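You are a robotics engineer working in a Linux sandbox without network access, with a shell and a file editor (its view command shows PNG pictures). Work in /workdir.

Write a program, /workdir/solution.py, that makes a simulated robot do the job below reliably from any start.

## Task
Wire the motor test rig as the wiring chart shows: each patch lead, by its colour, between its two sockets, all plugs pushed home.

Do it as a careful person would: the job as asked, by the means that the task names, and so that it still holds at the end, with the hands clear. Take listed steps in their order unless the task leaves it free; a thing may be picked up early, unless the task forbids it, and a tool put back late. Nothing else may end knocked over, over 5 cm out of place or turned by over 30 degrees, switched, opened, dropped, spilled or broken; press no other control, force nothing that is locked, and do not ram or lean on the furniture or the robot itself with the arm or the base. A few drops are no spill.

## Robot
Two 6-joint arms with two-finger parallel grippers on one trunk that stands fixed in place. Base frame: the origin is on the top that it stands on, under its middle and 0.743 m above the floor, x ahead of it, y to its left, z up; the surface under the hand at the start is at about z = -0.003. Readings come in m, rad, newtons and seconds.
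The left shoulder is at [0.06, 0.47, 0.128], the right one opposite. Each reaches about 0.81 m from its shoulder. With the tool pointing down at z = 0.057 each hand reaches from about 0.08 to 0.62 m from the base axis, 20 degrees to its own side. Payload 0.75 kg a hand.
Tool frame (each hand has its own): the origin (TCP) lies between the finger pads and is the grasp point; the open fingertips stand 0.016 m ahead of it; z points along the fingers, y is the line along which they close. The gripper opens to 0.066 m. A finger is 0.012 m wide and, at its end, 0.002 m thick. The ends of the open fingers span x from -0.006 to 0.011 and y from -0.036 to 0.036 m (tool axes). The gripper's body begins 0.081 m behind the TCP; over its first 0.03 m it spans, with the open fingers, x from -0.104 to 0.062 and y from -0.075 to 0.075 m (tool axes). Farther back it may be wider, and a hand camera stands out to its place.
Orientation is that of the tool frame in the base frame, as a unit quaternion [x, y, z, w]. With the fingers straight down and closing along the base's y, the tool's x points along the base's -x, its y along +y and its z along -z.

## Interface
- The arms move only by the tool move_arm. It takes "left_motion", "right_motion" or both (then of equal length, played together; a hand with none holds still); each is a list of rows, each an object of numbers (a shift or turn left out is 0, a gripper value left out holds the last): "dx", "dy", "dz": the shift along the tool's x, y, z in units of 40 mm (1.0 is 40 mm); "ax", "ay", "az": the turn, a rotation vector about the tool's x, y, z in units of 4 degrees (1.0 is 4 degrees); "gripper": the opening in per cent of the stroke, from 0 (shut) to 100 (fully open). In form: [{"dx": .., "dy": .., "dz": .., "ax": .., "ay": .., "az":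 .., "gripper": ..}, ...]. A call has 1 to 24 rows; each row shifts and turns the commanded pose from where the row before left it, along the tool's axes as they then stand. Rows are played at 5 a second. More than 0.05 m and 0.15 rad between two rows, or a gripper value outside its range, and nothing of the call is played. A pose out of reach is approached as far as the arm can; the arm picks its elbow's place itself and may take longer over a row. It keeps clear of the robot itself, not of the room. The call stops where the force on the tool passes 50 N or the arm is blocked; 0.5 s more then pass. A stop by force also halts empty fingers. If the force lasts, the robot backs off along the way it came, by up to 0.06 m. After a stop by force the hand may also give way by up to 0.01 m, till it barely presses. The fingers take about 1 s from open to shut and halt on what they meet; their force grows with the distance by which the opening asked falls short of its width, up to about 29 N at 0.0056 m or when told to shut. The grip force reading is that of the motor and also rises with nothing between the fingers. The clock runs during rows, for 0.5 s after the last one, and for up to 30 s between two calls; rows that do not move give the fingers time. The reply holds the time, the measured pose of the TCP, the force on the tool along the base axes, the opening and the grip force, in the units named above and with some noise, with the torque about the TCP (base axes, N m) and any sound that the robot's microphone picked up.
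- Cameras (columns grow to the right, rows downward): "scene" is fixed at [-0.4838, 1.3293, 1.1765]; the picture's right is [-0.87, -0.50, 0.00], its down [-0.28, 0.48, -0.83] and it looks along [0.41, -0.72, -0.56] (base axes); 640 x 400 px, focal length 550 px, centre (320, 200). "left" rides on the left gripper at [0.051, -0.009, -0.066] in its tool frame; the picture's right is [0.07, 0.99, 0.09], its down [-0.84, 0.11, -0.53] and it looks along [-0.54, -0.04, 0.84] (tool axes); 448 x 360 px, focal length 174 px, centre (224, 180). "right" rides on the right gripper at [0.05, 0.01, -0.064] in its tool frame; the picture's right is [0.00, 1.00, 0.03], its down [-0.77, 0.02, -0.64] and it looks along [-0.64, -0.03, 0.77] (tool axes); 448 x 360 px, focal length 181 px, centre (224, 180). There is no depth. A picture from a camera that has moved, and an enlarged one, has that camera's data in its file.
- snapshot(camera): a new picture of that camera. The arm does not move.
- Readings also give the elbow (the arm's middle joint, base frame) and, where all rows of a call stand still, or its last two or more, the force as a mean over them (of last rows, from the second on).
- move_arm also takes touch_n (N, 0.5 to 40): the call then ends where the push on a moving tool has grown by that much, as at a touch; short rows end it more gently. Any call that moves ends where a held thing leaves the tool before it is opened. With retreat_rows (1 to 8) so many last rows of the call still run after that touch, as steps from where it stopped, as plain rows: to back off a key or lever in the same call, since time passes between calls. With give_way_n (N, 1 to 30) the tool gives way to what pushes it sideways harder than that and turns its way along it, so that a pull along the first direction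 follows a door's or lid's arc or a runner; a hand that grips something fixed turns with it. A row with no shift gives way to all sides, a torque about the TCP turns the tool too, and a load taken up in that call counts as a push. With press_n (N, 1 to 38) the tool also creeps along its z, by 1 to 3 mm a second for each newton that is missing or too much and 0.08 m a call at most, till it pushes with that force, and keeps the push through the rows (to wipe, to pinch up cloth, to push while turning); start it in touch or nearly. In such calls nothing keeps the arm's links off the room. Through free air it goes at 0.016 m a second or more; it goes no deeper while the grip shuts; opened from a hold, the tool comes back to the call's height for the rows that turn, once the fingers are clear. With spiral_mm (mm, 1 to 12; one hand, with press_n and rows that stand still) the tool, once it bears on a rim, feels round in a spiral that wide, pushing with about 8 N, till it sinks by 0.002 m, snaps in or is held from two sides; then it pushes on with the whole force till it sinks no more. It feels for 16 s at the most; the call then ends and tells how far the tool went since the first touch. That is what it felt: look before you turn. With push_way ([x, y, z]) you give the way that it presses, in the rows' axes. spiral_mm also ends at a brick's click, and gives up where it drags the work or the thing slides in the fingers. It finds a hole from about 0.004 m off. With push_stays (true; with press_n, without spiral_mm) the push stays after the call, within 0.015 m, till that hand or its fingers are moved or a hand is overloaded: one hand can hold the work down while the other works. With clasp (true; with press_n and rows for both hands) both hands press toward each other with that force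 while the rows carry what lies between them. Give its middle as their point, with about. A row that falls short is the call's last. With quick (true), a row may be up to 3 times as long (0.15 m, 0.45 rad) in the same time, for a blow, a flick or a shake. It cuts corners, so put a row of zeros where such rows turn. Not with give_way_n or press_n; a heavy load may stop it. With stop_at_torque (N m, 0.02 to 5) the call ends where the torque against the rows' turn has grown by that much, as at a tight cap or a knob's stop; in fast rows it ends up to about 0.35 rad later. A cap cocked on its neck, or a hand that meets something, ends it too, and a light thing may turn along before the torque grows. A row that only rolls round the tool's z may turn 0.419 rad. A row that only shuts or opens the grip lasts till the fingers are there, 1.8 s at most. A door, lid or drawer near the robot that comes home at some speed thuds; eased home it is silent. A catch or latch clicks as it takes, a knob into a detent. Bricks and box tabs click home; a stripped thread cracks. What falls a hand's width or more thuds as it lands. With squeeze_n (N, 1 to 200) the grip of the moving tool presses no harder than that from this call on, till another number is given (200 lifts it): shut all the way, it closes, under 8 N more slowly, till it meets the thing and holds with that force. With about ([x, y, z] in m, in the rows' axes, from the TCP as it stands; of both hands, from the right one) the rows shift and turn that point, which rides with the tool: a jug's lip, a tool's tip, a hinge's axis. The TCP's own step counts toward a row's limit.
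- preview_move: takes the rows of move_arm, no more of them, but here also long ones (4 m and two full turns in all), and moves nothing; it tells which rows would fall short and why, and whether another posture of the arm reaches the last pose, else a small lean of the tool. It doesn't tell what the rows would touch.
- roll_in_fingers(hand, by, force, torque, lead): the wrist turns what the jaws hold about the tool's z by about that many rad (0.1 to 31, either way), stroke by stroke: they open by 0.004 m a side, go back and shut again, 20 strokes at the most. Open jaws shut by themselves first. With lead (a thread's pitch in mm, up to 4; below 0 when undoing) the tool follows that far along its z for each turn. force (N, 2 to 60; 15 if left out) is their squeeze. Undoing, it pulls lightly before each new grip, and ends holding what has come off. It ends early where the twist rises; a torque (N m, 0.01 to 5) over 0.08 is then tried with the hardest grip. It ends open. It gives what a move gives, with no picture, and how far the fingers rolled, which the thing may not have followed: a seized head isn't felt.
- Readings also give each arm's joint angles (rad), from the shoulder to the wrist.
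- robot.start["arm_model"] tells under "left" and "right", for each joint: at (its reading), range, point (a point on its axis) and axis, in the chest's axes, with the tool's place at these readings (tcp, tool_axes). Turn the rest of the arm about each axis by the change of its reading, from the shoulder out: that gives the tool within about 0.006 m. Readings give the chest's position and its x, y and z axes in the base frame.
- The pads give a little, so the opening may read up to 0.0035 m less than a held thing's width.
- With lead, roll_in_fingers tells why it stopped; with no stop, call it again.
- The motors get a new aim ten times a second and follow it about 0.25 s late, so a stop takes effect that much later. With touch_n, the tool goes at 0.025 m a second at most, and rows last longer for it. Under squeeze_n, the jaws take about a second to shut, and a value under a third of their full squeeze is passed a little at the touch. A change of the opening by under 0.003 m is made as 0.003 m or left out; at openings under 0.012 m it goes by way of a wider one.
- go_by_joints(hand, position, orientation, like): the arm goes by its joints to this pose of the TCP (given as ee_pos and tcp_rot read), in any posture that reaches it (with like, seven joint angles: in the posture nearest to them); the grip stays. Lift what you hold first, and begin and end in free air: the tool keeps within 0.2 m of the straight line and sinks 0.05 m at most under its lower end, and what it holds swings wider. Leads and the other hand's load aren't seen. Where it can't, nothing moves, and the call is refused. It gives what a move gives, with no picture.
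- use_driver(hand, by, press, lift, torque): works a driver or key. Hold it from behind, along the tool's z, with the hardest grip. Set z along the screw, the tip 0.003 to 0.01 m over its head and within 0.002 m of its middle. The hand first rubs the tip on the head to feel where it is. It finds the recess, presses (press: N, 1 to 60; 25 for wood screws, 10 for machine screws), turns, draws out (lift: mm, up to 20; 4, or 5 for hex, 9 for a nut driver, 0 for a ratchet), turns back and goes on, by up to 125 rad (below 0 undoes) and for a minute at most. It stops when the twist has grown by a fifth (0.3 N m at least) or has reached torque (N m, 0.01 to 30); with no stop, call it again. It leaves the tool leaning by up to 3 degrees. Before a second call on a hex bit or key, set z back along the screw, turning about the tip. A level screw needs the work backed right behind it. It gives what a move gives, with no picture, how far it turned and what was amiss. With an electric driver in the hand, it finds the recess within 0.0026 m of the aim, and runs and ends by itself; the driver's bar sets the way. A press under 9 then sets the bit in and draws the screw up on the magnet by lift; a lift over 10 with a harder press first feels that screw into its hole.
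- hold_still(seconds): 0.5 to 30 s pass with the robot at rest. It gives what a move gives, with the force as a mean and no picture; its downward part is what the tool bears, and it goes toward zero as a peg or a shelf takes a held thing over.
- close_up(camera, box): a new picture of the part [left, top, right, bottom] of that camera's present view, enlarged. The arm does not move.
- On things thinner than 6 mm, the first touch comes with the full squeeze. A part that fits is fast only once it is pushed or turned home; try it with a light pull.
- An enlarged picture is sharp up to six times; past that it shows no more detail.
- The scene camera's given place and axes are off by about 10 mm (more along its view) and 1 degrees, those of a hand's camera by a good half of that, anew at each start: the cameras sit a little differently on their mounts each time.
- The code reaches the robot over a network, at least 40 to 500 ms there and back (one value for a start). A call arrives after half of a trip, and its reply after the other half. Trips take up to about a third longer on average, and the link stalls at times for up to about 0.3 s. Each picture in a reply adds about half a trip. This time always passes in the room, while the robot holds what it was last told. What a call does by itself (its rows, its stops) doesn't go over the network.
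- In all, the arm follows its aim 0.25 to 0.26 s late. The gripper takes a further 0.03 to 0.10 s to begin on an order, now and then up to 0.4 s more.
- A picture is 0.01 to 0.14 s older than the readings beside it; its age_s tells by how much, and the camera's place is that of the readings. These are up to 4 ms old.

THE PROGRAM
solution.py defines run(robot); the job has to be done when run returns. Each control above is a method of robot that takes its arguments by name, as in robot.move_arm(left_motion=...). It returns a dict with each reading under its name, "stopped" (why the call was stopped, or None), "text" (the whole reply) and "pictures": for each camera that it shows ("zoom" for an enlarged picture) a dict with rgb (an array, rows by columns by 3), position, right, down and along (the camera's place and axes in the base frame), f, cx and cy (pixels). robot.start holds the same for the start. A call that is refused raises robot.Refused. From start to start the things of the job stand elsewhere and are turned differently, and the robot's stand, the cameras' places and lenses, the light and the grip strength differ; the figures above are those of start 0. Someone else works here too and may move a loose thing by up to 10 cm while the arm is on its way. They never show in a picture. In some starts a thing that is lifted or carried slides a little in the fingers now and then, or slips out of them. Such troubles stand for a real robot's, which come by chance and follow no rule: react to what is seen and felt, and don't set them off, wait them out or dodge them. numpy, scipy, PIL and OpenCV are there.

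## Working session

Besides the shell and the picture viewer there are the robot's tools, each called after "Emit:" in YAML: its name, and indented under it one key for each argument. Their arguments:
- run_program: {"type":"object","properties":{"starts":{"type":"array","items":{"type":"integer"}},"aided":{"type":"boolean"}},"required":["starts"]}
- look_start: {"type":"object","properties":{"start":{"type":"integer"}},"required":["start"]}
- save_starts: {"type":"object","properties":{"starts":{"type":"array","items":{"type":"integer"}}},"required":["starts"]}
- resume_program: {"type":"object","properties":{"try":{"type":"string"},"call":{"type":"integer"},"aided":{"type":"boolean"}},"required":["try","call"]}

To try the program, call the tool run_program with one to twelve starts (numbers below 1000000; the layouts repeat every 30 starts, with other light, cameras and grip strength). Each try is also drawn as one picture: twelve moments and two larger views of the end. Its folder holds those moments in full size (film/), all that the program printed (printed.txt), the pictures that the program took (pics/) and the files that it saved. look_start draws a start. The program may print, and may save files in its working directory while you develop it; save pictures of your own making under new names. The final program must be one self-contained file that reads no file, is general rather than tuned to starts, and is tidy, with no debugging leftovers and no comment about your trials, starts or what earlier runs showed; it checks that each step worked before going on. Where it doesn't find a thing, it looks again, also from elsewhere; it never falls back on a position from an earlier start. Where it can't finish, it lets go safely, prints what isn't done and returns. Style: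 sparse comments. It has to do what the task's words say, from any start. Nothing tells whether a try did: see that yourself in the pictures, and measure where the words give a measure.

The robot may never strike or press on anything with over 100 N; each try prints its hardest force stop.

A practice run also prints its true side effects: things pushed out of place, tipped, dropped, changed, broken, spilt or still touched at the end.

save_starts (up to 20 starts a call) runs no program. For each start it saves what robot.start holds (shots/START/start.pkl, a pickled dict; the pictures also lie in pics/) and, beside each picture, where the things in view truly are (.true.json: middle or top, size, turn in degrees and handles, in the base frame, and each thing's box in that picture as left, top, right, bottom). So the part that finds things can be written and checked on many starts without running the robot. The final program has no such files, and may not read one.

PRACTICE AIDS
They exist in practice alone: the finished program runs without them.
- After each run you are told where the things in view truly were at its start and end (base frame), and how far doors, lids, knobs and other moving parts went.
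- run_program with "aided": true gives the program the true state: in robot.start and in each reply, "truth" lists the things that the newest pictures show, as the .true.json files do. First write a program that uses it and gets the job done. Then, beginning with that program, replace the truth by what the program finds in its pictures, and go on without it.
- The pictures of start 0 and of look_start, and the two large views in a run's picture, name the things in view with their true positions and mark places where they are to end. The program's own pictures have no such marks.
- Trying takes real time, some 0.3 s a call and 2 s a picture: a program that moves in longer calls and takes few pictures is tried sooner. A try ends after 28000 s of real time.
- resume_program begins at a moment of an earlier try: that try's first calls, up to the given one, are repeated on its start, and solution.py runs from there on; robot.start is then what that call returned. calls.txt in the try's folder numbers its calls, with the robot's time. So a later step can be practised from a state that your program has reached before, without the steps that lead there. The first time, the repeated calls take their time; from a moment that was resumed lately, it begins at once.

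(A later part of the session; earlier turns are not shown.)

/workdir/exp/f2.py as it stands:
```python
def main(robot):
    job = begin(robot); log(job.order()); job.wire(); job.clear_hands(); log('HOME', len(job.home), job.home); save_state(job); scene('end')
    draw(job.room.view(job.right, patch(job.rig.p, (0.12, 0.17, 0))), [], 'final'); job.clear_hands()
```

```bash
cd /workdir && wc -l src/*.py exp/common.py exp/hooks.py exp/f2.py && cat src/g_job.py
```

```text
  141 src/a_base.py
  152 src/b_panel.py
  268 src/c_arm.py
  198 src/d_plug.py
  153 src/e_room.py
  209 src/f_job.py
  384 src/g_job.py
   60 exp/common.py
   38 exp/hooks.py
    3 exp/f2.py
 1606 total


# One hand takes a plug across, near its face; the other takes it over from behind and plugs it in.
FRONT_GRIP, REAR_GRIP, NECK_GRIP, REAR_ANGLE = -0.004, -0.0135, -0.035, rad(18)
PLUGGING_REACH = 0.6
PUSH, FIRM_PUSH = np.array([[5, 10, 14, 17, 20, 23, 26, 28, 28], [10, 16, 22, 26, 29, 32, 34, 35, 35]])


class Job(Bench):
    def __init__(self, robot):
        super().__init__(robot)
        self.home = set()

    def plugger(self, k, giver=None):
        """The arm that is to fill socket k; not `giver`, if that can be."""
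        able = [arm for arm in self.arms if arm is not giver and norm(flat(self.socket(k) - arm.shoulder)) < PLUGGING_REACH]
        return min(able or self.arms, key=lambda arm: norm(self.socket(k) - arm.shoulder))

    def anchor(self, k):
        return self.socket(k) + UP * TAIL if k in self.room.filled else None

    def free_spot(self, k, picker, lifted=None):
        """A clear place on the table, near socket k and in the picker's reach."""
        spots = self.rng.uniform((0.05, -0.25, self.rig.table), (0.4, 0.25, self.rig.table), (2000, 3))
        cost = (norm(spots - self.socket(k)) + 0.3 * np.abs(spots[:, 1]) + 3 * np.maximum(norm(flat(spots - picker.shoulder)) - 0.51, 0)
                + 6 * np.maximum(0.08 - box_distance(flat(self.rig.local(spots)), (0.1, 0.14, 1)), 0) + 6 * np.maximum(0.13 - norm(spots), 0))
        for plug in self.loose:
            cost += 4 * (plug.colour != lifted) * np.maximum(0.07 - rod_distance(spots, plug.at(PIN), plug.at(-0.08)), 0)
        return spots[cost.argmin()]

    def plan_pick(self, arm, plug, along, slants):
        """Cost and kind of the best grasp at one place of a lying plug."""
        n = 1500
        side, tilt, slant = self.rng.choice((-1, 1), n), self.rng.normal(0, 0.3, n), rad(self.rng.uniform(*slants, n))
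        across = times(side, apply(rot(times(tilt, plug.way)), unit(np.cross(UP, plug.way))))
        opening = plug.width(along) + 0.005
        depth = 0.005 - opening / 2 * np.abs(tilt)
        p, R = plug.grasp(across, -side * slant, along, depth)
        q = arm.joints(p + 0.003 * UP, R)
        leeway = np.minimum(arm.leeway(q), arm.leeway(arm.joints(p + 0.05 * UP, R)))
        spare = self.room.clearance(arm, q, opening, alone=True)
        crowd = sum(rod_distance(plug.at(along), other.face, other.at(-BARREL)) < 0.018 for other in self.loose if other is not plug)
        cost = (2 * np.abs(tilt) + np.abs(slant - rad(100)) + 0.1 * np.abs(q[:, 5]) + 3 * np.maximum(0.2 - leeway, 0) - 0.15 * side
                + 0.6 * crowd + 500 * np.maximum(0.002 - spare, 0) + barred(np.min([leeway, depth, spare + 0.001], 0)))
        k = cost.argmin()
        return cost[k], (across[k], -side[k] * slant[k], along, depth[k])

    def take_hold(self, arm, plug, along):
        arm.grip(0, squeeze_n=200)
        widths = plug.width(along + np.array([-0.002, 0.004]))
        if not widths.min() - 0.003 < arm.width < widths.max() + 0.0005:
            raise Trouble(f"the {arm.side} hand missed the plug")
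        held = plug.seen_from(arm.p, arm.R)
        arm.held = Plug(plug.colour, held.face * (1, 0, 1), held.way * (1, 0, 1), plug.scale)

    def let_go(self, arm, rise=0.0):
        arm.held = arm.anchor = None
        arm.grip(0.024)
        if rise:
            arm.withdraw(rise * UP)
        arm.withdraw(-0.045 * arm.R[:, 2])

    def pick(self, arm, plug, grasp):
        opening = plug.width(grasp[2]) + 0.006
        p, R = plug.grasp(*grasp)
        self.room.park(self.room.other(arm))
        self.room.travel(arm, arm.joints(p - times(np.array([0.07, 0.05, 0.03]), R[:, 2]), R), np.arange(3), 0.03)
        arm.line(p - 0.03 * R[:, 2], R)
        view = arm.look(plug.surroundings(0.02))
        floor = plug.at(MIDDLE)[2] - 0.0005
        plug = fit_plug([view, plug.view], plug, *[(np.diag([0.0015, 0.0015, rise]), [0.04 * UP, tilt * np.cross(UP, plug.way)])
                                                   for rise, tilt in ((0.0007, 0.02), (0.003, 0.15))])
        if plug.score < SEEN or plug.at(MIDDLE)[2] < floor - 0.004:
            raise Trouble("the plug isn't where it was")
        plug.face += UP * max(floor - plug.at(MIDDLE)[2], 0)
        p, R = plug.grasp(*grasp)
        arm.line(p - 0.014 * R[:, 2], R, opening=opening)
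        arm.settle(p - 0.014 * R[:, 2], R, within=0.0012, height=0.002, tries=6)
        arm.line(p + 0.001 * UP, R, step=0.004)
        arm.settle(p, R, within=0.0012, tries=5)
        self.take_hold(arm, plug, grasp[2])
        arm.withdraw(0.05 * UP)

    def trail(self, arm, spot):
        """Lifts the lead till it hangs free, and lays its other plug down at `spot`."""
        rig, colour = self.rig, arm.held.colour
        length = (LEAD + TAIL + PIN) * rig.scale
        high = UP * (rig.p[2] + length + 0.07)
        self.room.carry(arm, flat(0.8 * arm.p + 0.2 * spot) + high)
        self.room.carry(arm, flat(spot) + high)
        self.loose = [plug for plug in self.loose if plug.colour != colour]
        self.expect(colour, spot)
        self.room.carry(arm, spot + UP * (length - 0.02))
        self.room.carry(arm, spot + UP * (length - 0.12) + 0.04 * unit(flat(rig.p - spot)))

    def lay_down(self, arm, spot):
        n = 3000
        turn, lean, roll = self.rng.uniform((-np.pi, 0, -np.pi), (np.pi, 0.7, np.pi), (n, 3)).T
        R = tool_axes(turn, lean) @ rot_z(roll)
        plug, shift = arm.held.moved(0, R), flat(self.rng.normal(0, 0.02, (n, 3)))
        lowest = np.min([plug.at(PIN)[:, 2] - PIN_R, plug.at(-TAIL)[:, 2] - BARREL_R, plug.face[:, 2] - BARREL_R], 0)
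        q = arm.joints(spot + shift - flat(plug.face) + times(0.004 - lowest, UP), R)
        cost = 10 * norm(shift) + np.abs(plug.way[:, 2]) + np.abs(R[:, 2, 1]) + 0.1 * norm(q - arm.q) + barred(arm.leeway(q))
        best = np.argsort(cost)[:400]
        self.room.travel(arm, q[best], cost[best] + barred(self.room.freedom(arm, q[best], 0.024).min(0)))
        self.expect(plug.colour, spot + flat(arm.plug.at(MIDDLE) - spot))
        self.let_go(arm)

    def plan_pass(self, giver, taker, near, far_end):
        """Postures of both arms in which the taker reaches the plug from behind, past its lead; with their cost."""
        room, n = self.room, 30000
        place = near + self.rng.uniform((-0.12, -0.14, -0.05), (0.12, 0.14, 0.08), (n, 3))
        turn, lean, roll = self.rng.uniform((-1.3, 0.2, -np.pi), (1.3, 1.4, np.pi), (n, 3)).T
        R = tool_axes(heading(place - giver.shoulder) + turn, lean) @ rot_z(roll)
        p = place - apply(R, giver.held.face)
        p2, R2 = giver.held.moved(p, R).grasp(self.rng.normal(size=(n, 3)), REAR_ANGLE, self.rear_grip(giver), 0)
        k = np.flatnonzero((giver.leeway(inverse(giver.shoulder, p, R)) > 0.03) & (taker.leeway(inverse(taker.shoulder, p2, R2)) > 0.03))[:2500]
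        plug, p2, R2 = giver.held.moved(p[k], R[k]), p2[k], R2[k]
        q, q2 = giver.joints(p[k], R[k]), taker.joints(p2, R2)
        gap = arm_gap(*[(centres[:, radii > 0.01], radii[radii > 0.01])
                        for centres, radii in (arm_balls(giver, q, 0.024), arm_balls(taker, q2, 0.026))])
        leeway = np.min([giver.leeway(q), taker.leeway(q2), taker.leeway(taker.joints(p2 - 0.06 * R2[..., 2], R2))], 0)
        spare = np.min([room.clearance(giver, q, 0.024, True), room.clearance(taker, q2, 0.026, True), room.distance(plug.at(PIN)) - 0.01], 0)
        slack = TETHER * plug.scale - norm(plug.at(-TAIL) - far_end)
        droop = (0.6 * unit(far_end - plug.at(-TAIL)) - UP)[:, None] @ R2 @ rot_y(REAR_ANGLE)
        sight = unit(p2 + apply(R2, taker.mount[0] - 0.03 * UP) - plug.at(MIDDLE))
        cost = (2 * norm(place[k] - near) + np.maximum(-dot(sight, R[k, :, 2]), 0.3)
                - 20 * np.minimum(gap, 0.015) - 2 * np.minimum(leeway, 0.2) - 10 * np.minimum(spare, 0.03)
                + np.abs(droop[:, 0, 1]) - 0.5 * np.minimum(np.abs(droop[:, 0, 0]), 0.6) - 8 * np.minimum(slack, 0.02)
                + 0.05 * (np.abs(q) + np.abs(q2))[:, [3, 5]].sum(1) + barred(np.min([gap, leeway, spare], 0)))
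        return q, R2[..., 1], cost + barred(slack if giver.anchor is not None else 0)

    def rear_grip(self, giver):
        """Where along the plug the taker's fingertips stay clear of the giver's."""
        edges = np.array([[-0.002, 0, 0.016], [0.0085, 0, 0.016], [-0.006, 0, 0.005], [0.011, 0, 0.005]])
        along = min(((edges - giver.held.face) @ giver.held.way).min() / giver.held.scale - 0.002, REAR_GRIP)
        if along < -0.021:
            raise Trouble("too little of the plug is free for the other hand")
        return along

    def meet(self, giver, taker, near, far_end):
        """Lines the taker's open fingers up behind the plug, and gives the pose in which they grasp it."""
        self.measure(giver, [giver.look(giver.plug.surroundings())])
        postures, across, cost = self.plan_pass(giver, taker, near, far_end)
        across = across[self.room.travel(giver, postures, cost)]
        view = giver.look(giver.plug.surroundings())
        self.measure(giver, [view])
        p, R = giver.plug.grasp(across, REAR_ANGLE, REAR_GRIP, 0)
        self.room.travel(taker, taker.joints(p - 0.06 * R[:, 2], R), opening=0.034)
        for _ in range(3):
            behind = p - 0.03 * R[:, 2]
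            taker.line(behind, R, step=0.012)
            self.measure(giver, [taker.look(giver.plug.surroundings(0.016)), view], 0.002)
            p, R = giver.plug.grasp(across, REAR_ANGLE, self.rear_grip(giver), 0)
            if self.room.clearance(taker, taker.joints(p - 0.01 * R[:, 2], R), 0.026) < -0.015:
                raise Trouble("the hands are in each other's way")
            if norm(p - 0.03 * R[:, 2] - behind) < 0.009:
                return p, R
        raise Trouble("the plug to be taken over isn't seen clearly")

    def hand_over(self, giver, taker, near, far_end):
        for last in (False, False, True):
            try:
                p, R = self.meet(giver, taker, near, far_end)
                taker.line(p - 0.003 * R[:, 2], R, step=0.008, opening=0.026)
                taker.settle(p, R, tries=8)
                self.take_hold(taker, giver.plug, REAR_GRIP)
                break
            except Trouble:
                if last or giver.width < 0.008:
                    raise
                self.let_go(taker)
                self.room.park(taker)
        taker.anchor = giver.anchor
        self.let_go(giver)
        self.measure(taker, [arm.look(taker.plug.surroundings()) for arm in (taker, giver)])

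    def come_over(self, arm, held, face, opening=None):
        """Takes the hand to above where `held` would stand upright with its face at `face`, and gives that pose."""
        R = rot_z(np.linspace(-np.pi, np.pi, 72)) @ swing(held.way, -UP)
        p = face - apply(R, held.face)
        q = arm.joints(p, R)
        cost = (0.15 * np.abs(q[:, 5]) - np.minimum(arm.leeway(q), 0.4) + barred(arm.leeway(arm.joints(p + 0.04 * UP, R)) + 0.1)
                - 100 * np.minimum(self.room.clearance(arm, q, 0.022, alone=True), 0.001))
        lifts = np.array([[0.08], [0.06], [0.04]])
        above = np.vstack([arm.joints(p + lift * UP, R) for lift in lifts])
        cost = (cost - 5 * lifts).ravel() + barred(self.room.freedom(arm, above, 0.022).min(0))
        k = self.room.travel(arm, above, cost, opening) % len(p)
        return p[k], R[k]

    def dip(self, arm, X):
        """Lowers the pin gently, and tells whether it sank below X."""
        arm.line(arm.p + UP * (X[2] - 0.005 - arm.plug.at(PIN)[2]), step=0.002)
        return arm.plug.at(PIN)[2] < X[2] - 0.002

    def sweep(self, arm, p, R, way):
        """Draws the plug from over a cable, then shoves that along `way` with the pin, which at p is on the socket."""
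        for sense in (-way, way):
            steps = times(np.arange(0, 0.03, 0.002), level(heading(sense) + np.linspace(-0.8, 0.8, 5))[:, None])
            spare = self.room.freedom(arm, arm.joints(p + steps.reshape(-1, 3) + 0.006 * UP, R), arm.width).min(0)
            steps = steps[np.minimum.accumulate(spare.reshape(5, -1), 1) > min(spare[0], 0.004) - 0.001]
            lift = 0.001 if sense is way else 0.003
            arm.settle(p + lift * UP, R, arm.held.at(PIN), 0.002, 0.0007, 4)
            arm.line(p + lift * UP + steps[(steps @ sense).argmax()], R, step=0.004)
            arm.line(p + 0.003 * UP, R, step=0.006)

    def enter(self, arm, k, wary):
        """Sets the pin of the held plug into the mouth of socket k, with no cable left under the plug."""
        X, pin, sweeps = self.socket(k), PIN * self.rig.scale, 0
        p, R = self.come_over(arm, arm.held, X)
        arm.line(p + UP * (pin + 0.008), R, step=0.012)
        self.watch(self.room.other(arm), k)
        for look in range(12):
            views = self.socket_views([arm, self.room.other(arm)], k)
            self.measure(arm, views)
            if abs(np.arctan2(arm.held.way[0], arm.held.way[2]) - REAR_ANGLE) > rad(20):
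                raise Trouble("the plug has turned in the fingers")
            R, tip = swing(R @ arm.held.way, -UP) @ R, arm.held.at(PIN)
            p, strays = X - R @ tip, flat(self.strays(views, arm.plug, k))
            if sweeps < 4 and (norm(strays) < 0.008).sum() > 12:
                way = np.cross(UP, np.linalg.eigh(np.cov(strays.T))[1][:, 2])
                self.sweep(arm, p, R, way * np.copysign(1, way @ strays.mean(0)))
                sweeps += 1
                continue
            if wary and look == 0:
                for way in level(self.rng.uniform(0, 2) + np.array([0, 2.1, 4.2])):
                    self.sweep(arm, p, R, way)
            p = p + 0.0003 * max(look - sweeps - 2, 0) * level(2.4 * look)
            arm.settle(p + 0.0025 * UP, R, tip, 0.0007 if look else 0.0015, 0.0015)
            if look:
                if self.dip(arm, X):
                    return R
                arm.line(p + 0.005 * UP, R, step=0.004)
        raise Trouble("the pin didn't find its socket")

    def rock(self, arm, R, k, forces):
        """Works the held plug into socket k, or out of it, by growing forces; tells whether it snapped."""
        X, tip = self.socket(k), arm.held.at(PIN)
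        mouth, out = flat(arm.plug.at(PIN)), unit(flat(X - arm.shoulder))
        t = np.arange(1, 9) * np.pi / 4
        for j, force in enumerate(forces):
            rocked = rot((0.012 + 0.002 * j) * (times(np.sin(t), out) + times(np.sin(2 * t), np.cross(UP, out)))) @ R
            q = arm.joints(mouth + UP * arm.plug.at(PIN) - rocked @ tip + times(0.0015 * np.sin(3 * t), out), rocked)
            arm.play(arm.ahead(q, np.sign(force) * np.eye(6)[1]) - force * arm.levers(tip)[2] / STIFFNESS)
            snapped, height = "snap" in arm.reply["text"], arm.plug.face[2] - X[2]
            if (snapped or height < -0.003) if force > 0 else height > 0.008:
                break
        arm.play([arm.ahead(arm.joints(mouth + UP * arm.plug.at(PIN) - R @ tip, R), 0)])
        return snapped or "snap" in arm.reply["text"]

    def push_home(self, arm, R, k, forces):
        self.room.filled.add(k)
        snapped = self.rock(arm, R, k, forces)
        self.let_go(arm, 0.02)
        if snapped and self.is_home(self.upright(self.socket_views([arm, self.room.other(arm)], k), k)):
            self.home.add(k)

    def plug_in(self, k, mate):
        """One attempt at bringing a plug into socket k; `mate` is the socket of the lead's other end."""
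        room, colour = self.room, self.wiring[k]
        anchor = self.anchor(mate)
        plugs = self.find(colour, anchor)
        for anyhow, alongs, slants in ((False, [FRONT_GRIP], (80, 125)), (True, (-0.022, -0.006, 0.01), (45, 135))):
            options = [(*self.plan_pick(arm, plug, along, slants), arm, plug) for plug in plugs for along in alongs
                       for arm in self.arms if anyhow or self.plugger(k, arm) is not arm]
            cost, grasp, giver, plug = min(options, key=lambda option: option[0] - 2 * option[3].score + self.rng.uniform(0, 0.3))
            if np.isfinite(cost):
                break
        else:
            raise Trouble("the plug lies where it can't be grasped")
        self.pick(giver, plug, grasp)
        giver.anchor, far_end = anchor, anchor
        if anchor is None:
            far_end = self.free_spot(k, room.other(self.plugger(k if anyhow else mate)), colour)
            self.trail(giver, far_end)
        if anyhow:
            return self.lay_down(giver, self.free_spot(k if anchor is None else mate, room.other(self.plugger(k))))
        taker = room.other(giver)
        near = (self.socket(k) + far_end) * (0.5, 0.25, 0) + UP * (self.rig.p[2] + 0.11)
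        self.hand_over(giver, taker, near, far_end)
        room.park(giver)
        R = self.enter(taker, k, False)
        if anchor is not None:
            self.loose = [plug for plug in self.loose if plug.colour != colour]
        self.push_home(taker, R, k, PUSH)

    def inspect(self, k):
        plug = self.standing(k, k in self.home)
        self.home.discard(k)
        if plug is None:
            self.room.filled.discard(k)
        elif self.is_home(plug):
            self.home.add(k)
        return plug

    def regrip(self, k, height, along):
        """Takes hold of the plug that stands in socket k with its face at that height."""
        arm, plug = self.plugger(k), Plug(self.wiring[k], flat(self.socket(k)) + UP * height, -UP, self.rig.scale)
        self.room.park(self.room.other(arm))
        held = plug.seen_from(*plug.grasp((0, 1, 0), REAR_ANGLE, along, 0))
        p, R = self.come_over(arm, held, plug.face, 0.024)
        arm.line(p + 0.003 * UP, R, step=0.01)
        arm.settle(p, R)
        self.take_hold(arm, plug, along)
        return arm, R

    def reseat(self, k, height):
        """Takes a plug that stands proud by its neck, and pushes on its shoulder."""
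        arm, R = self.regrip(k, height, NECK_GRIP)
        self.watch(self.room.other(arm), k)
        self.push_home(arm, R, k, FIRM_PUSH)

    def replug(self, k, mate, height):
        """Pulls a plug out and puts it in anew; the lead's other end, if loose, is laid down in a clear place."""
        arm, R = self.regrip(k, height, REAR_GRIP)
        self.home.discard(k)
        self.rock(arm, R, k, -PUSH)
        arm.withdraw(0.03 * UP)
        if arm.width < 0.008:
            raise Trouble("the plug didn't come out")
        self.room.filled.discard(k)
        self.measure(arm, [arm.look(arm.plug.surroundings())])
        arm.anchor = self.anchor(mate)
        if arm.anchor is None:
            self.trail(arm, self.free_spot(k, self.room.other(self.plugger(mate)), self.wiring[k]))
        self.push_home(arm, self.enter(arm, k, height > self.rig.p[2]), k, PUSH)

    def put_away(self, arm, k, mate):
        if arm.held and arm.width < 0.0015:
            self.expect(arm.held.colour, flat(arm.p) + UP * self.rig.table)
        elif arm.held and all(norm(flat(arm.plug.face - self.socket(j))) > 0.008 for j in self.room.filled):
            arm.withdraw(0.03 * UP)
            return self.lay_down(arm, self.free_spot(mate if mate in self.room.filled else k, self.room.other(self.plugger(k))))
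        if arm.width < 0.04:
            self.let_go(arm)

    def clear_hands(self, k=None, mate=None):
        for arm in sorted(self.arms, key=lambda arm: arm.held is not None):
            with suppress(Trouble):
                self.put_away(arm, k, mate)
            with suppress(Trouble):
                if arm.held:
                    self.let_go(arm)
                self.room.park(arm)

    def order(self):
        """Pairs of sockets; leads that pass over other sockets come last, and a socket near the front comes first."""
        leads = [[k for k in range(12) if self.wiring[k] == colour] for colour in COLOURS]
        leads.sort(key=lambda lead: np.exp(-rod_distance(SOCKETS, *SOCKETS[lead]) / 0.015).sum())
        leads = [sorted(lead, key=lambda k: norm(self.socket(k))) for lead in leads]
        return [pair for a, b in leads for pair in ((a, b), (b, a))]

    def connect(self, k, mate):
        mended = failed = 0
        for _ in range(8):
            try:
                plug = self.inspect(k) if k in self.room.filled - self.home else None
                if k in self.home:
                    return
                if plug:
                    mended += 1
                    self.reseat(k, plug.face[2]) if mended % 2 else self.replug(k, mate, plug.face[2])
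                elif failed >= 2 and mate in self.home:
                    failed = 0
                    self.replug(mate, k, self.rig.p[2])
                else:
                    failed += 1
                    self.plug_in(k, mate)
            except Trouble as trouble:
                print(f"{self.wiring[k]} lead: {trouble}")
                self.clear_hands(k, mate)
                with suppress(Trouble):
                    self.follow_rig()

    def wire(self):
        for _ in range(3):
            for k, mate in self.order():
                self.connect(k, mate)
            self.clear_hands()
            for k in sorted(self.home, key=lambda k: SOCKETS[k, 1]):
                with suppress(Trouble):
                    self.inspect(k)
            if len(self.home) == len(SOCKETS):
                return
```

```bash
cd /workdir && cat src/f_job.py
```

```text
# Camera places round the rig from which an arm is calibrated: ahead, toward its own side, up, and the hand's roll.
STATIONS = ((-0.02, 0.06, 0.24, 0.8), (-0.14, 0.05, 0.19, 2.0), (-0.15, 0.16, 0.2, 0.9), (-0.07, 0.2, 0.15, 0.0),
            (0.02, 0.17, 0.22, -0.7), (-0.03, 0.14, 0.24, -2.0), (-0.12, 0.08, 0.17, -1.0), (-0.06, 0.09, 0.14, 0.2))
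# How far over the panel the face of a plug that is home may seem to be.
PROUD = 0.0014


class Bench:
    """Finds out where things are."""

    def __init__(self, robot):
        self.arms = self.left, self.right = [Arm(robot, "left"), Arm(robot, "right")]
        self.left.pair = self.right.pair = self.arms
        self.rig = Rig()
        self.room = Room(self.arms, self.rig)
        self.rng = self.room.rng
        self.wiring, self.loose = [], []

    def nearest(self, X):
        return sorted(self.arms, key=lambda arm: norm(X - arm.shoulder))

    def socket(self, k):
        return self.rig.world(SOCKETS[k])

    def find_rig(self):
        rig, room = self.rig, self.room
        for arm in (self.right, self.left):
            for x, y in ((0.32, -0.06), (0.39, -0.06), (0.25, -0.06), (0.32, 0.08), (0.32, -0.2), (0.46, 0.0)):
                guess = np.array([x, y, 0.04])
                view = room.view(arm, patch(guess, (0.11, 0.24, 0)))
                px = find_sockets(view, guess)
                if px is None:
                    continue
                R, p, _ = solve_pose(view, SOCKETS, px, np.eye(3), guess)
                view = room.view(arm, p + patch(0, (0.105, 0.145, 0)) @ R.T)
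                px = find_sockets(view, p)
                if px is None:
                    continue
                R, p, _ = solve_pose(view, SOCKETS, px, np.eye(3), p)
                quarters = [arm.look(p + patch(mid, (0.05, 0.07, 0)) @ R.T) for mid in patch(0, (0.048, 0.068, 0))[::2]]
                rig.panel, rig.yaw = Panel([view] + quarters, R, p), heading(R[:, 0])
                rig.p = view.at_height(view.project(p), guess[2])
                rig.scale = norm(rig.p - view.p) / norm(p - view.p)
                return arm
            room.park(arm)
        raise Trouble("the rig wasn't found")

    def calibrate(self, first):
        rig, room, sightings = self.rig, self.room, []
        for _ in range(3):
            for arm in (first, room.other(first)):
                for ahead, aside, up, roll in STATIONS:
                    shift = self.rng.normal(0, 0.04, (300, 3))
                    q = arm.joints(*arm.facing(rig.p + (ahead, aside * arm.out, up) + shift, rig.p, roll * arm.out))
                    cost = norm(shift) + barred(arm.leeway(q) - 0.05) + barred(room.clearance(arm, q, STROKE) - 0.015)
                    if np.isfinite(cost).any():
                        room.travel(arm, q, cost)
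                        sightings += filter(None, [rig.sight(arm.look(), 0.06)])
                room.park(arm)
            if all(sum(s[0].arm is arm for s in sightings) >= 6 for arm in self.arms):
                if calibrate(self.arms, sightings, rig) < 0.001:
                    return
        raise Trouble("the arms couldn't be calibrated on the rig")

    def find_chart(self):
        rig, room = self.rig, self.room
        for arm in (self.right, self.left):
            for x, y in ((0.24, 0.06), (0.24, 0.14), (0.24, -0.03), (0.33, 0.06), (0.18, 0.06)):
                guess, axes = rig.world((x, y, 0.06)), rig.R @ CHART_LEAN
                view = room.view(arm, guess + patch(0, (0.1, 0.2, 0)) @ axes.T, axes[:, 2])
                found = read_chart(view, guess, axes)
                if found:
                    self.wiring, px = found
                    R, p, _ = solve_pose(view, SOCKETS, px, axes, guess)
                    size = (rig.table - view.p[2]) / (p - 0.134 * R[:, 0] - view.p)[2]
                    room.chart = view.p + size * (p - view.p), R, size
                    return
            room.park(arm)
        raise Trouble("the chart couldn't be read")

    def prepare(self):
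        for arm in self.arms:
            arm.renew_aim()
            self.room.park(arm)
        self.calibrate(self.find_rig())
        self.find_chart()
        self.take_stock()

    def plugs_in(self, view, colour, centre):
        """The plugs of one colour that a picture shows lying on the table or on the rig."""
        rig, found = self.rig, []
        for floor in (rig.table, rig.p[2]):
            guesses = barrels(view, colour, flat(centre) + UP * (floor + BARREL_R * rig.scale), rig.scale)
            gaps = [self.room.distance(np.linspace(guess.at(MIDDLE), view.p, 40)) for guess in guesses]
            guesses = [guess for guess, gap in zip(guesses, gaps) if gap.min() > 0 and gap[0] < 0.012 and coloured(view, guess) > 0.6]
            found += filter(None, [fit_lying(view, guess) for guess in guesses[:8]])
        found.sort(key=lambda plug: -plug.score)
        return [a for k, a in enumerate(found) if all(norm(a.at(MIDDLE) - b.at(MIDDLE)) > 0.011 for b in found[:k])]

    def survey(self, spot, colours):
        arm, other = self.nearest(spot)
        self.room.park(other)
        view = self.room.view(arm, patch(spot, (0.105, 0.105, 0)))
        found = [plug for colour in colours for plug in self.plugs_in(view, colour, spot)]
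        self.loose = found + [plug for plug in self.loose if plug.colour not in colours or (
            norm(plug.at(MIDDLE) - spot) > 0.07 and all(norm(plug.face - new.face) > 0.01 for new in found))]
        return found

    def expect(self, colour, spot):
        self.loose.insert(0, Plug(colour, spot + UP * (BARREL_R + MIDDLE), -UP, self.rig.scale))

    def search_spots(self):
        spots = np.array([[x, y, self.rig.table] for y in (-0.24, 0.19, 0.05, -0.1, -0.37, 0.3) for x in (0.44, 0.29, 0.14)])
        spots += flat(self.rng.normal(0, 0.012, 3))
        on_rig = box_distance(self.rig.local(spots), (0.09, 0.13, 1)) < 0
        return np.vstack([spots[~on_rig], flat(spots[on_rig]) + UP * self.rig.p])

    def take_stock(self):
        for spot in self.search_spots():
            if any(sum(plug.colour == colour for plug in self.loose) < 2 for colour in COLOURS):
                self.survey(spot, COLOURS)

    def find(self, colour, anchor):
        """Loose plugs of a colour: where they were last seen, else anywhere that they can be."""
        hints, spots = [plug.at(MIDDLE) for plug in self.loose if plug.colour == colour], self.search_spots()
        if anchor is not None:
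            spots = spots[norm(flat(spots - anchor)) < LEAD + 0.1]
        for spot in hints[:2] + sorted(spots, key=lambda spot: norm(spot - hints[0]) if hints else 0):
            found = self.survey(spot, [colour])
            if found:
                return found
        raise Trouble(f"no loose {colour} plug was found")

    def measure(self, arm, views, play=0.0007):
        """Finds how the plug sits in the fingers; `play` is how far it may seem to lie off their middle."""
        pivots = np.array([arm.R[:, 1], np.cross(arm.R[:, 1], arm.plug.way)])
        plug = fit_plug(views, arm.plug, *[(times((slide, play, slide), arm.R.T), times((pivot, 0.025), pivots))
                                           for slide, pivot in ((0.002, 0.1), (0.005, 0.35))])
        if plug.score < SEEN - 0.04:
            raise Trouble(f"the plug isn't seen in the {arm.side} hand")
        arm.held = plug.seen_from(arm.p, arm.R)

    def register(self, view, k):
        """Shifts a picture's camera so that it shows socket k just where the rig is known to have it."""
        sighting = self.rig.sight(view, 0.012) or self.rig.sight(view.arm.look(), 0.012)
        if not sighting:
            return False
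        _, mid, seen, axes, _ = sighting
        shift = self.socket(k) - view.p - self.rig.scale * view.R @ (seen + axes @ (SOCKETS[k] - mid))
        if norm(shift) < 0.004:
            view.p = view.p + shift
        return norm(shift) < 0.004

    def watch(self, arm, k, turn=0.0):
        """Takes an arm's camera to where it sees socket k from the side."""
        X = self.socket(k)
        self.room.face(arm, patch(X + 0.02 * UP, 0.04), level(heading(arm.shoulder - X) + turn) + 0.7 * UP, 0.25)

    def socket_views(self, arms, k):
        views = [arm.look(patch(self.socket(k) + 0.02 * UP, (0.04, 0.04, 0.03))) for arm in arms]
        if not any([self.register(view, k) for view in views]):
            raise Trouble("the rig isn't seen where it was")
        return views

    def follow_rig(self):
        rig, arm = self.rig, self.nearest(self.rig.p)[0]
        sighting = rig.sight(self.room.view(arm, patch(rig.p, (0.12, 0.2, 0))), 0.11)
        if sighting:
            view, mid, seen, axes, _ = sighting
            place, yaw = view.p + rig.scale * view.R @ seen, heading((view.R @ axes)[:, 0])
            if norm(flat(place - rig.world(mid))) > 0.002 or abs(yaw - rig.yaw) > 0.015:
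                rig.yaw = yaw
                rig.p = rig.p + flat(place - rig.world(mid))

    def strays(self, views, plug, k):
        """Where both pictures show a cable between socket k and the plug over it, counted from the socket."""
        rig, X, shown = self.rig, self.socket(k), []
        cells = np.moveaxis(np.mgrid[-13:14, -13:14, 1:1000 * (plug.face - X)[2] + 2], 0, -1) / 1000
        blank = cv2.erode(np.uint8(grey(rig.panel.rgb) > 0.7 * np.median(rig.panel.rgb)), np.ones((5, 5)))
        for view in views:
            px, zoom = view.project(X + cells), view.f / norm(plug.face - view.p)
            to_barrel, to_pin = [rod_distance(px, *view.project([plug.face, plug.at(t)])) / zoom for t in (-TAIL, PIN)]
            like = {colour: likeness(sample(view.rgb, px), colour) * (to_pin > 0.003) for colour in COLOURS}
            like[plug.colour] *= to_barrel > 0.009
            like["black"] *= 0.7 * sample(blank, rig.panel.sheet.cell(rig.local(view.at_height(px, X[2])))[..., ::-1])
            shown.append([like[colour] > 0.4 for colour in COLOURS if colour != "white"])
        return cells[np.all(shown, 0).any(0) & (norm(flat(cells)) < 0.013)]

    def upright(self, views, k):
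        guess = Plug(self.wiring[k], self.socket(k) + 0.002 * UP, -UP, self.rig.scale)
        plug = fit_plug(views, guess, (np.diag([0.0002, 0.0002, 0.003]), np.eye(3)[:2] * 0.01), outline=OUTLINE[OUTLINE[:, 0] < 0])
        return plug if plug.score > SEEN else None

    def is_home(self, plug):
        return plug is not None and plug.face[2] < self.rig.p[2] + PROUD

    def standing(self, k, trusted):
        """The plug in socket k as it is best seen from three sides, or None; one look may do for a trusted plug."""
        arm, other = self.nearest(self.socket(k))
        self.room.park(other)
        found = []
        for turn in (0.5, 0, 1.0):
            self.watch(arm, k, turn * arm.out)
            found += filter(None, [self.upright(self.socket_views([arm], k), k)])
            if trusted and len(found) == 1 and self.is_home(found[0]):
                break
        return max(found, key=lambda plug: plug.score, default=None)
```

```bash
cd /workdir && cat src/a_base.py src/b_panel.py
```

```text
from contextlib import suppress

import numpy as np
import cv2
from scipy import ndimage
from scipy.optimize import least_squares
from scipy.spatial.transform import Rotation

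UP = np.array([0.0, 0.0, 1.0])
rad = np.radians


def unit(v):
    v = np.asarray(v, float)
    return v / (np.linalg.norm(v, axis=-1, keepdims=True) + 1e-12)


def norm(v):
    return np.linalg.norm(v, axis=-1)


def dot(a, b):
    return np.sum(a * b, -1)


def times(k, v):
    return np.asarray(k)[..., None] * v


def apply(R, v):
    return (R @ np.asarray(v)[..., None])[..., 0]


def back(R):
    return np.swapaxes(R, -1, -2)


def rot(v):
    v = np.asarray(v, float)
    return cv2.Rodrigues(v)[0] if v.ndim == 1 else Rotation.from_rotvec(v).as_matrix()


def rotvec(R):
    return Rotation.from_matrix(R).as_rotvec()


def rot_y(a):
    return rot(times(a, [0, 1, 0]))


def rot_z(a):
    return rot(times(a, UP))


def swing(a, b):
    """The shortest turn that takes direction a to direction b."""
    axis = np.cross(a, b)
    return rot(times(np.arctan2(norm(axis), dot(a, b)), unit(axis)))


def frame(z, x):
    z, x = np.broadcast_arrays(unit(z), x)
    y = unit(np.cross(z, x))
    return np.stack([np.cross(y, z), y, z], -1)


def wrap(a):
    return (a + np.pi) % (2 * np.pi) - np.pi


def heading(v):
    return np.arctan2(v[..., 1], v[..., 0])


def level(a):
    return np.stack([np.cos(a), np.sin(a), 0 * a], -1)


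def flat(v):
    return v * (1 - UP)


def patch(centre, half):
    """The corners of a box round `centre`."""
    return centre + half * (np.indices((2, 2, 2)).reshape(3, -1).T * 2 - 1)


def tool_axes(yaw, lean=0.0):
    """Fingers down, leaning by `lean` toward `yaw`; the camera sits on the side away from `yaw`."""
    return rot_z(yaw) @ rot_y(np.pi - lean)


UPPER = np.hypot(0.0595, 0.3)
KINK = np.arctan2(0.0595, 0.3)
FORE, HAND = 0.3, 0.1998
# The joints are kept off their stops, the elbow and the wrist off their stretched poses.
Q_LOW = np.array([-2.2, -0.9, 0.55, -2.9, 0.33, -2.95])
Q_HIGH = np.array([2.2, 1.17, 3.0, 2.9, 2.12, 2.95])


def links(shoulder, q):
    q = np.moveaxis(q, -1, 0)
    turn = rot_z(q[0])
    elbow = shoulder + (turn @ rot_y(q[1] + KINK))[..., 2] * UPPER
    fore = turn @ rot_y(q[1] + q[2]) @ rot_z(q[3])
    return elbow, fore, fore @ rot_y(q[4]) @ rot_z(q[5])


def forward(shoulder, q):
    elbow, fore, R = links(shoulder, q)
    return elbow + fore[..., 2] * FORE + R[..., 2] * HAND, R


def inverse(shoulder, p, R):
    w = p - R[..., 2] * HAND - shoulder
    bend = np.arccos(np.clip((dot(w, w) - UPPER ** 2 - FORE ** 2) / (2 * UPPER * FORE), -1, 1))
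    lift = np.arctan2(norm(flat(w)), w[..., 2]) - np.arctan2(FORE * np.sin(bend), UPPER + FORE * np.cos(bend))
    W = back(rot_z(heading(w)) @ rot_y(lift + bend)) @ R
    return np.stack([heading(w), lift - KINK, bend + KINK, heading(W[..., 2]),
                     np.arccos(np.clip(W[..., 2, 2], -1, 1)), np.arctan2(W[..., 2, 1], -W[..., 2, 0])], -1)


class View:
    def __init__(self, picture):
        self.rgb = np.ascontiguousarray(picture["rgb"], np.uint8)
        u, _, vt = np.linalg.svd(np.array([picture[k] for k in ("right", "down", "along")], float).T)
        self.R, self.p = u @ vt, np.array(picture["position"], float)
        self.f, self.c = float(picture["f"]), np.array([picture["cx"], picture["cy"]], float) - 0.5
        self.size = np.array(self.rgb.shape[1::-1])

    def project(self, X):
        local = (np.asarray(X) - self.p) @ self.R
        return local[..., :2] / np.maximum(local[..., 2:], 1e-3) * self.f + self.c

    def rays(self, px):
        xy = (np.asarray(px, float) - self.c) / self.f
        return unit(np.concatenate([xy, np.ones_like(xy[..., :1])], -1) @ self.R.T)

    def at_height(self, px, z):
        d = self.rays(px)
        return self.p + d * ((z - self.p[2]) / d[..., 2:])


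# Panel frame: x toward its back, y to its left, z up. Sockets: back row, then front row, from the left.
SOCKETS = np.array([[x - 0.025, y + dy, 0.0] for x in (0.0475, -0.0475)
                    for y in (0.09, 0.0, -0.09) for dy in (0.022, -0.022)])


def grey(rgb):
    return cv2.cvtColor(rgb, cv2.COLOR_RGB2GRAY).astype(np.float32)


def peaks(score, least, apart):
    top = (score == ndimage.maximum_filter(score, apart)) & (score > least)
    top[[0, -1]] = top[:, [0, -1]] = False
    return np.array([sharpen(score, y, x) for y, x in np.argwhere(top)]).reshape(-1, 2)


def sharpen(score, y, x):
    def vertex(a, b, c):
        return 0.5 * (a - c) / min(a - 2 * b + c, -1e-9)
    return np.array([y + vertex(*score[y - 1:y + 2, x]), x + vertex(*score[y, x - 1:x + 2])])


class Sheet:
    """A raster on a plane; rows run along its x, columns along its y."""

    def __init__(self, origin, axes, half, step):
        self.origin, self.axes, self.step = np.asarray(origin, float), np.asarray(axes, float), step
        self.mid = np.round(np.array(half) / step)
        self.points = self.world(np.moveaxis(np.indices((2 * self.mid + 1).astype(int)), 0, -1))

    def world(self, cell):
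        return self.origin + (np.asarray(cell) - self.mid) * self.step @ self.axes[:, :2].T

    def cell(self, X):
        return (np.asarray(X) - self.origin) @ np.linalg.pinv(self.axes[:, :2]).T / self.step + self.mid

    def image(self, view):
        px = view.project(self.points).astype(np.float32)
        return cv2.remap(view.rgb, px, None, cv2.INTER_LINEAR, borderMode=cv2.BORDER_REPLICATE), ((px > 0) & (px < view.size - 1)).all(-1)


def socket_grids(dots, least):
    """The sockets' pattern, laid so that at least `least` of them meet `dots` (in mm); the best ways first."""
    found, model, grids = dots @ (1, 1j), 1000 * SOCKETS @ (1, 1j, 0), []
    for i, j in ((0, 11), (5, 6), (1, 10)):
        stretch = (found[:, None] - found) / (model[i] - model[j])
        for a, b in np.argwhere(np.abs(stretch - 1.1) < 0.55):
            gaps = np.abs(found[b] + stretch[a, b] * (model[:, None] - model[j]) - found)
            near = gaps.min(1) < 13
            if near.sum() >= least:
                H, met = cv2.findHomography(SOCKETS[near, :2], dots[gaps.argmin(1)[near]], cv2.RANSAC, 2.5)
                if met.sum() >= least:
                    grids.append((-int(met.sum()), cv2.perspectiveTransform(SOCKETS[None, :, :2], H)[0]))
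    return [grid for _, grid in sorted(grids, key=lambda g: g[0])]


def dark_discs(shade, least):
    disc = np.clip(np.hypot(*np.mgrid[-10:11, -10:11]) - 6.2, 0, 1).astype(np.float32)
    score = cv2.matchTemplate(shade, disc, cv2.TM_CCOEFF_NORMED)
    score[cv2.matchTemplate(shade, disc - disc.mean(), cv2.TM_CCORR) < 30 * disc.size * disc.var()] = 0
    return peaks(score, least, 15) + 10


def find_sockets(view, centre):
    sheet = Sheet(centre, np.eye(3), (0.24, 0.32), 0.001)
    grids = socket_grids(dark_discs(grey(sheet.image(view)[0]), 0.68), 12)
    return view.project(sheet.world(grids[0])) if grids else None


def read_chart(view, centre, axes):
    """The colour of the chart's dot at each socket, and the pixels of these dots; None if it isn't legible."""
    sheet = Sheet(centre, axes, (0.22, 0.32), 0.001)
    rgb = sheet.image(view)[0].astype(np.float32)
    rgb *= 220 / (ndimage.grey_closing(cv2.blur(rgb, (3, 3)), (31, 31, 1)) + 1)
    for grid in socket_grids(dark_discs(rgb.min(-1), 0.5), 10):
        dots = sample(cv2.blur(rgb, (5, 5)), grid[:, ::-1])
        marks = np.array([likeness(dots, colour) for colour in COLOURS])
        if (np.bincount(marks.argmax(0)) == 2).all() and marks.max(0).min() > 0.4:
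            return [COLOURS[k] for k in marks.argmax(0)], view.project(sheet.world(grid))
    return None


def solve_pose(view, model, px, R, p, stiff=0.0):
    """Pose of `model` that projects it onto px, starting from R, p."""
    def miss(x):
        return np.r_[(view.project(model @ (rot(x[:3]) @ R).T + p + x[3:]) - px).ravel(), stiff * x[:3]]
    fit = least_squares(miss, np.zeros(6), loss="soft_l1", f_scale=0.5, x_scale=[1, 1, 1, 0.1, 0.1, 0.1])
    return rot(fit.x[:3]) @ R, p + fit.x[3:], np.hypot(*fit.fun[:-3].reshape(-1, 2).T)


def print_spots():
    spots = [(x + dx, y + dy, 0) for x in (0.0475, -0.0475) for y in (0.09, 0, -0.09)
             for dx, dy in [(0.038, k) for k in (-0.024, -0.012, 0, 0.012, 0.024)]
             + [(k, j) for k in (-0.025, -0.039) for j in (-0.022, 0.022)]]
    corners = [(x, y, 0) for x in (0.088, 0, -0.088) for y in (0.045, -0.045)] + [(0, 0.128, 0), (0, -0.128, 0)]
    return np.array(spots + corners)


class Panel:
    """The rig's top as it was first seen, to be recognised in later pictures."""

    def __init__(self, views, R, p):
        self.sheet = Sheet(np.zeros(3), np.eye(3), (0.115, 0.155), 0.0005)
        seen = Sheet(p, R, (0.115, 0.155), 0.0005)
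        self.rgb = seen.image(views[0])[0]
        for view in views[1:]:
            rgb, inside = seen.image(view)
            gain = self.rgb[inside].mean(0) / rgb[inside].mean(0)
            self.rgb[inside] = np.clip(rgb[inside] * gain, 0, 255)
        self.spots = print_spots()

    def matches(self, view, R, p, step, half, reach):
        sheet = Sheet(p, R, (0.115 + reach, 0.155 + reach), step)
        rgb, inside = sheet.image(view)
        shade = cv2.GaussianBlur(grey(rgb), (0, 0), 0.8)
        model = Sheet(np.zeros(3), np.eye(3), (0.115 + reach, 0.155 + reach), step)
        blur = np.hypot(0.8 * step, 0.4 * norm(view.p - p) / view.f) / self.sheet.step
        known = cv2.remap(cv2.GaussianBlur(grey(self.rgb), (0, 0), blur),
                          self.sheet.cell(model.points)[..., ::-1].astype(np.float32), None, cv2.INTER_LINEAR)
        h, w = int(half / step), int(reach / step)
        found = []
        for spot in self.spots:
            y, x = np.round(model.cell(spot)).astype(int)
            score = cv2.matchTemplate(shade[y - h - w:y + h + w + 1, x - h - w:x + h + w + 1],
                                      known[y - h:y + h + 1, x - h:x + h + 1], cv2.TM_CCOEFF_NORMED)
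            j, i = np.unravel_index(score.argmax(), score.shape)
            y1, x1 = y + j - w, x + i - w
            if score[j, i] > (0.6 if reach > 0.005 else 0.8) and 0 < j < 2 * w and 0 < i < 2 * w \
                    and inside[y1 - h:y1 + h, x1 - h:x1 + h].mean() > 0.9:
                found.append(np.r_[model.world([y, x]), sheet.world(sharpen(score, j, i) + [y - w, x - w])])
        found = np.reshape(found, (-1, 6))
        return found[:, :3], found[:, 3:]

    def locate(self, view, R, p, reach=0.04):
        """Panel points and the pixels that show them, and the pose that they give; None if it isn't seen."""
        model, seen = self.matches(view, R, p, 0.001, 0.012, reach)
        if len(model) < 4:
            return None
        flat = ((seen - p) @ R)[:, :2]
        agree = cv2.estimateAffinePartial2D(model[:, :2] * 1000, flat * 1000, ransacReprojThreshold=4)[1].ravel() > 0
        if agree.sum() < 4:
            return None
        R, p, _ = solve_pose(view, model[agree], view.project(seen[agree]), R, p, stiff=10)
        for reach in (0.005, 0.002):
            model, seen = self.matches(view, R, p, 0.0005, 0.007, reach)
            if len(model) < 6:
                return None
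            px = view.project(seen)
            R, p, miss = solve_pose(view, model, px, R, p, stiff=2)
        good = miss < max(0.7, view.f / 400)
        return (model[good], px[good], R, p) if good.sum() >= 6 else None
```

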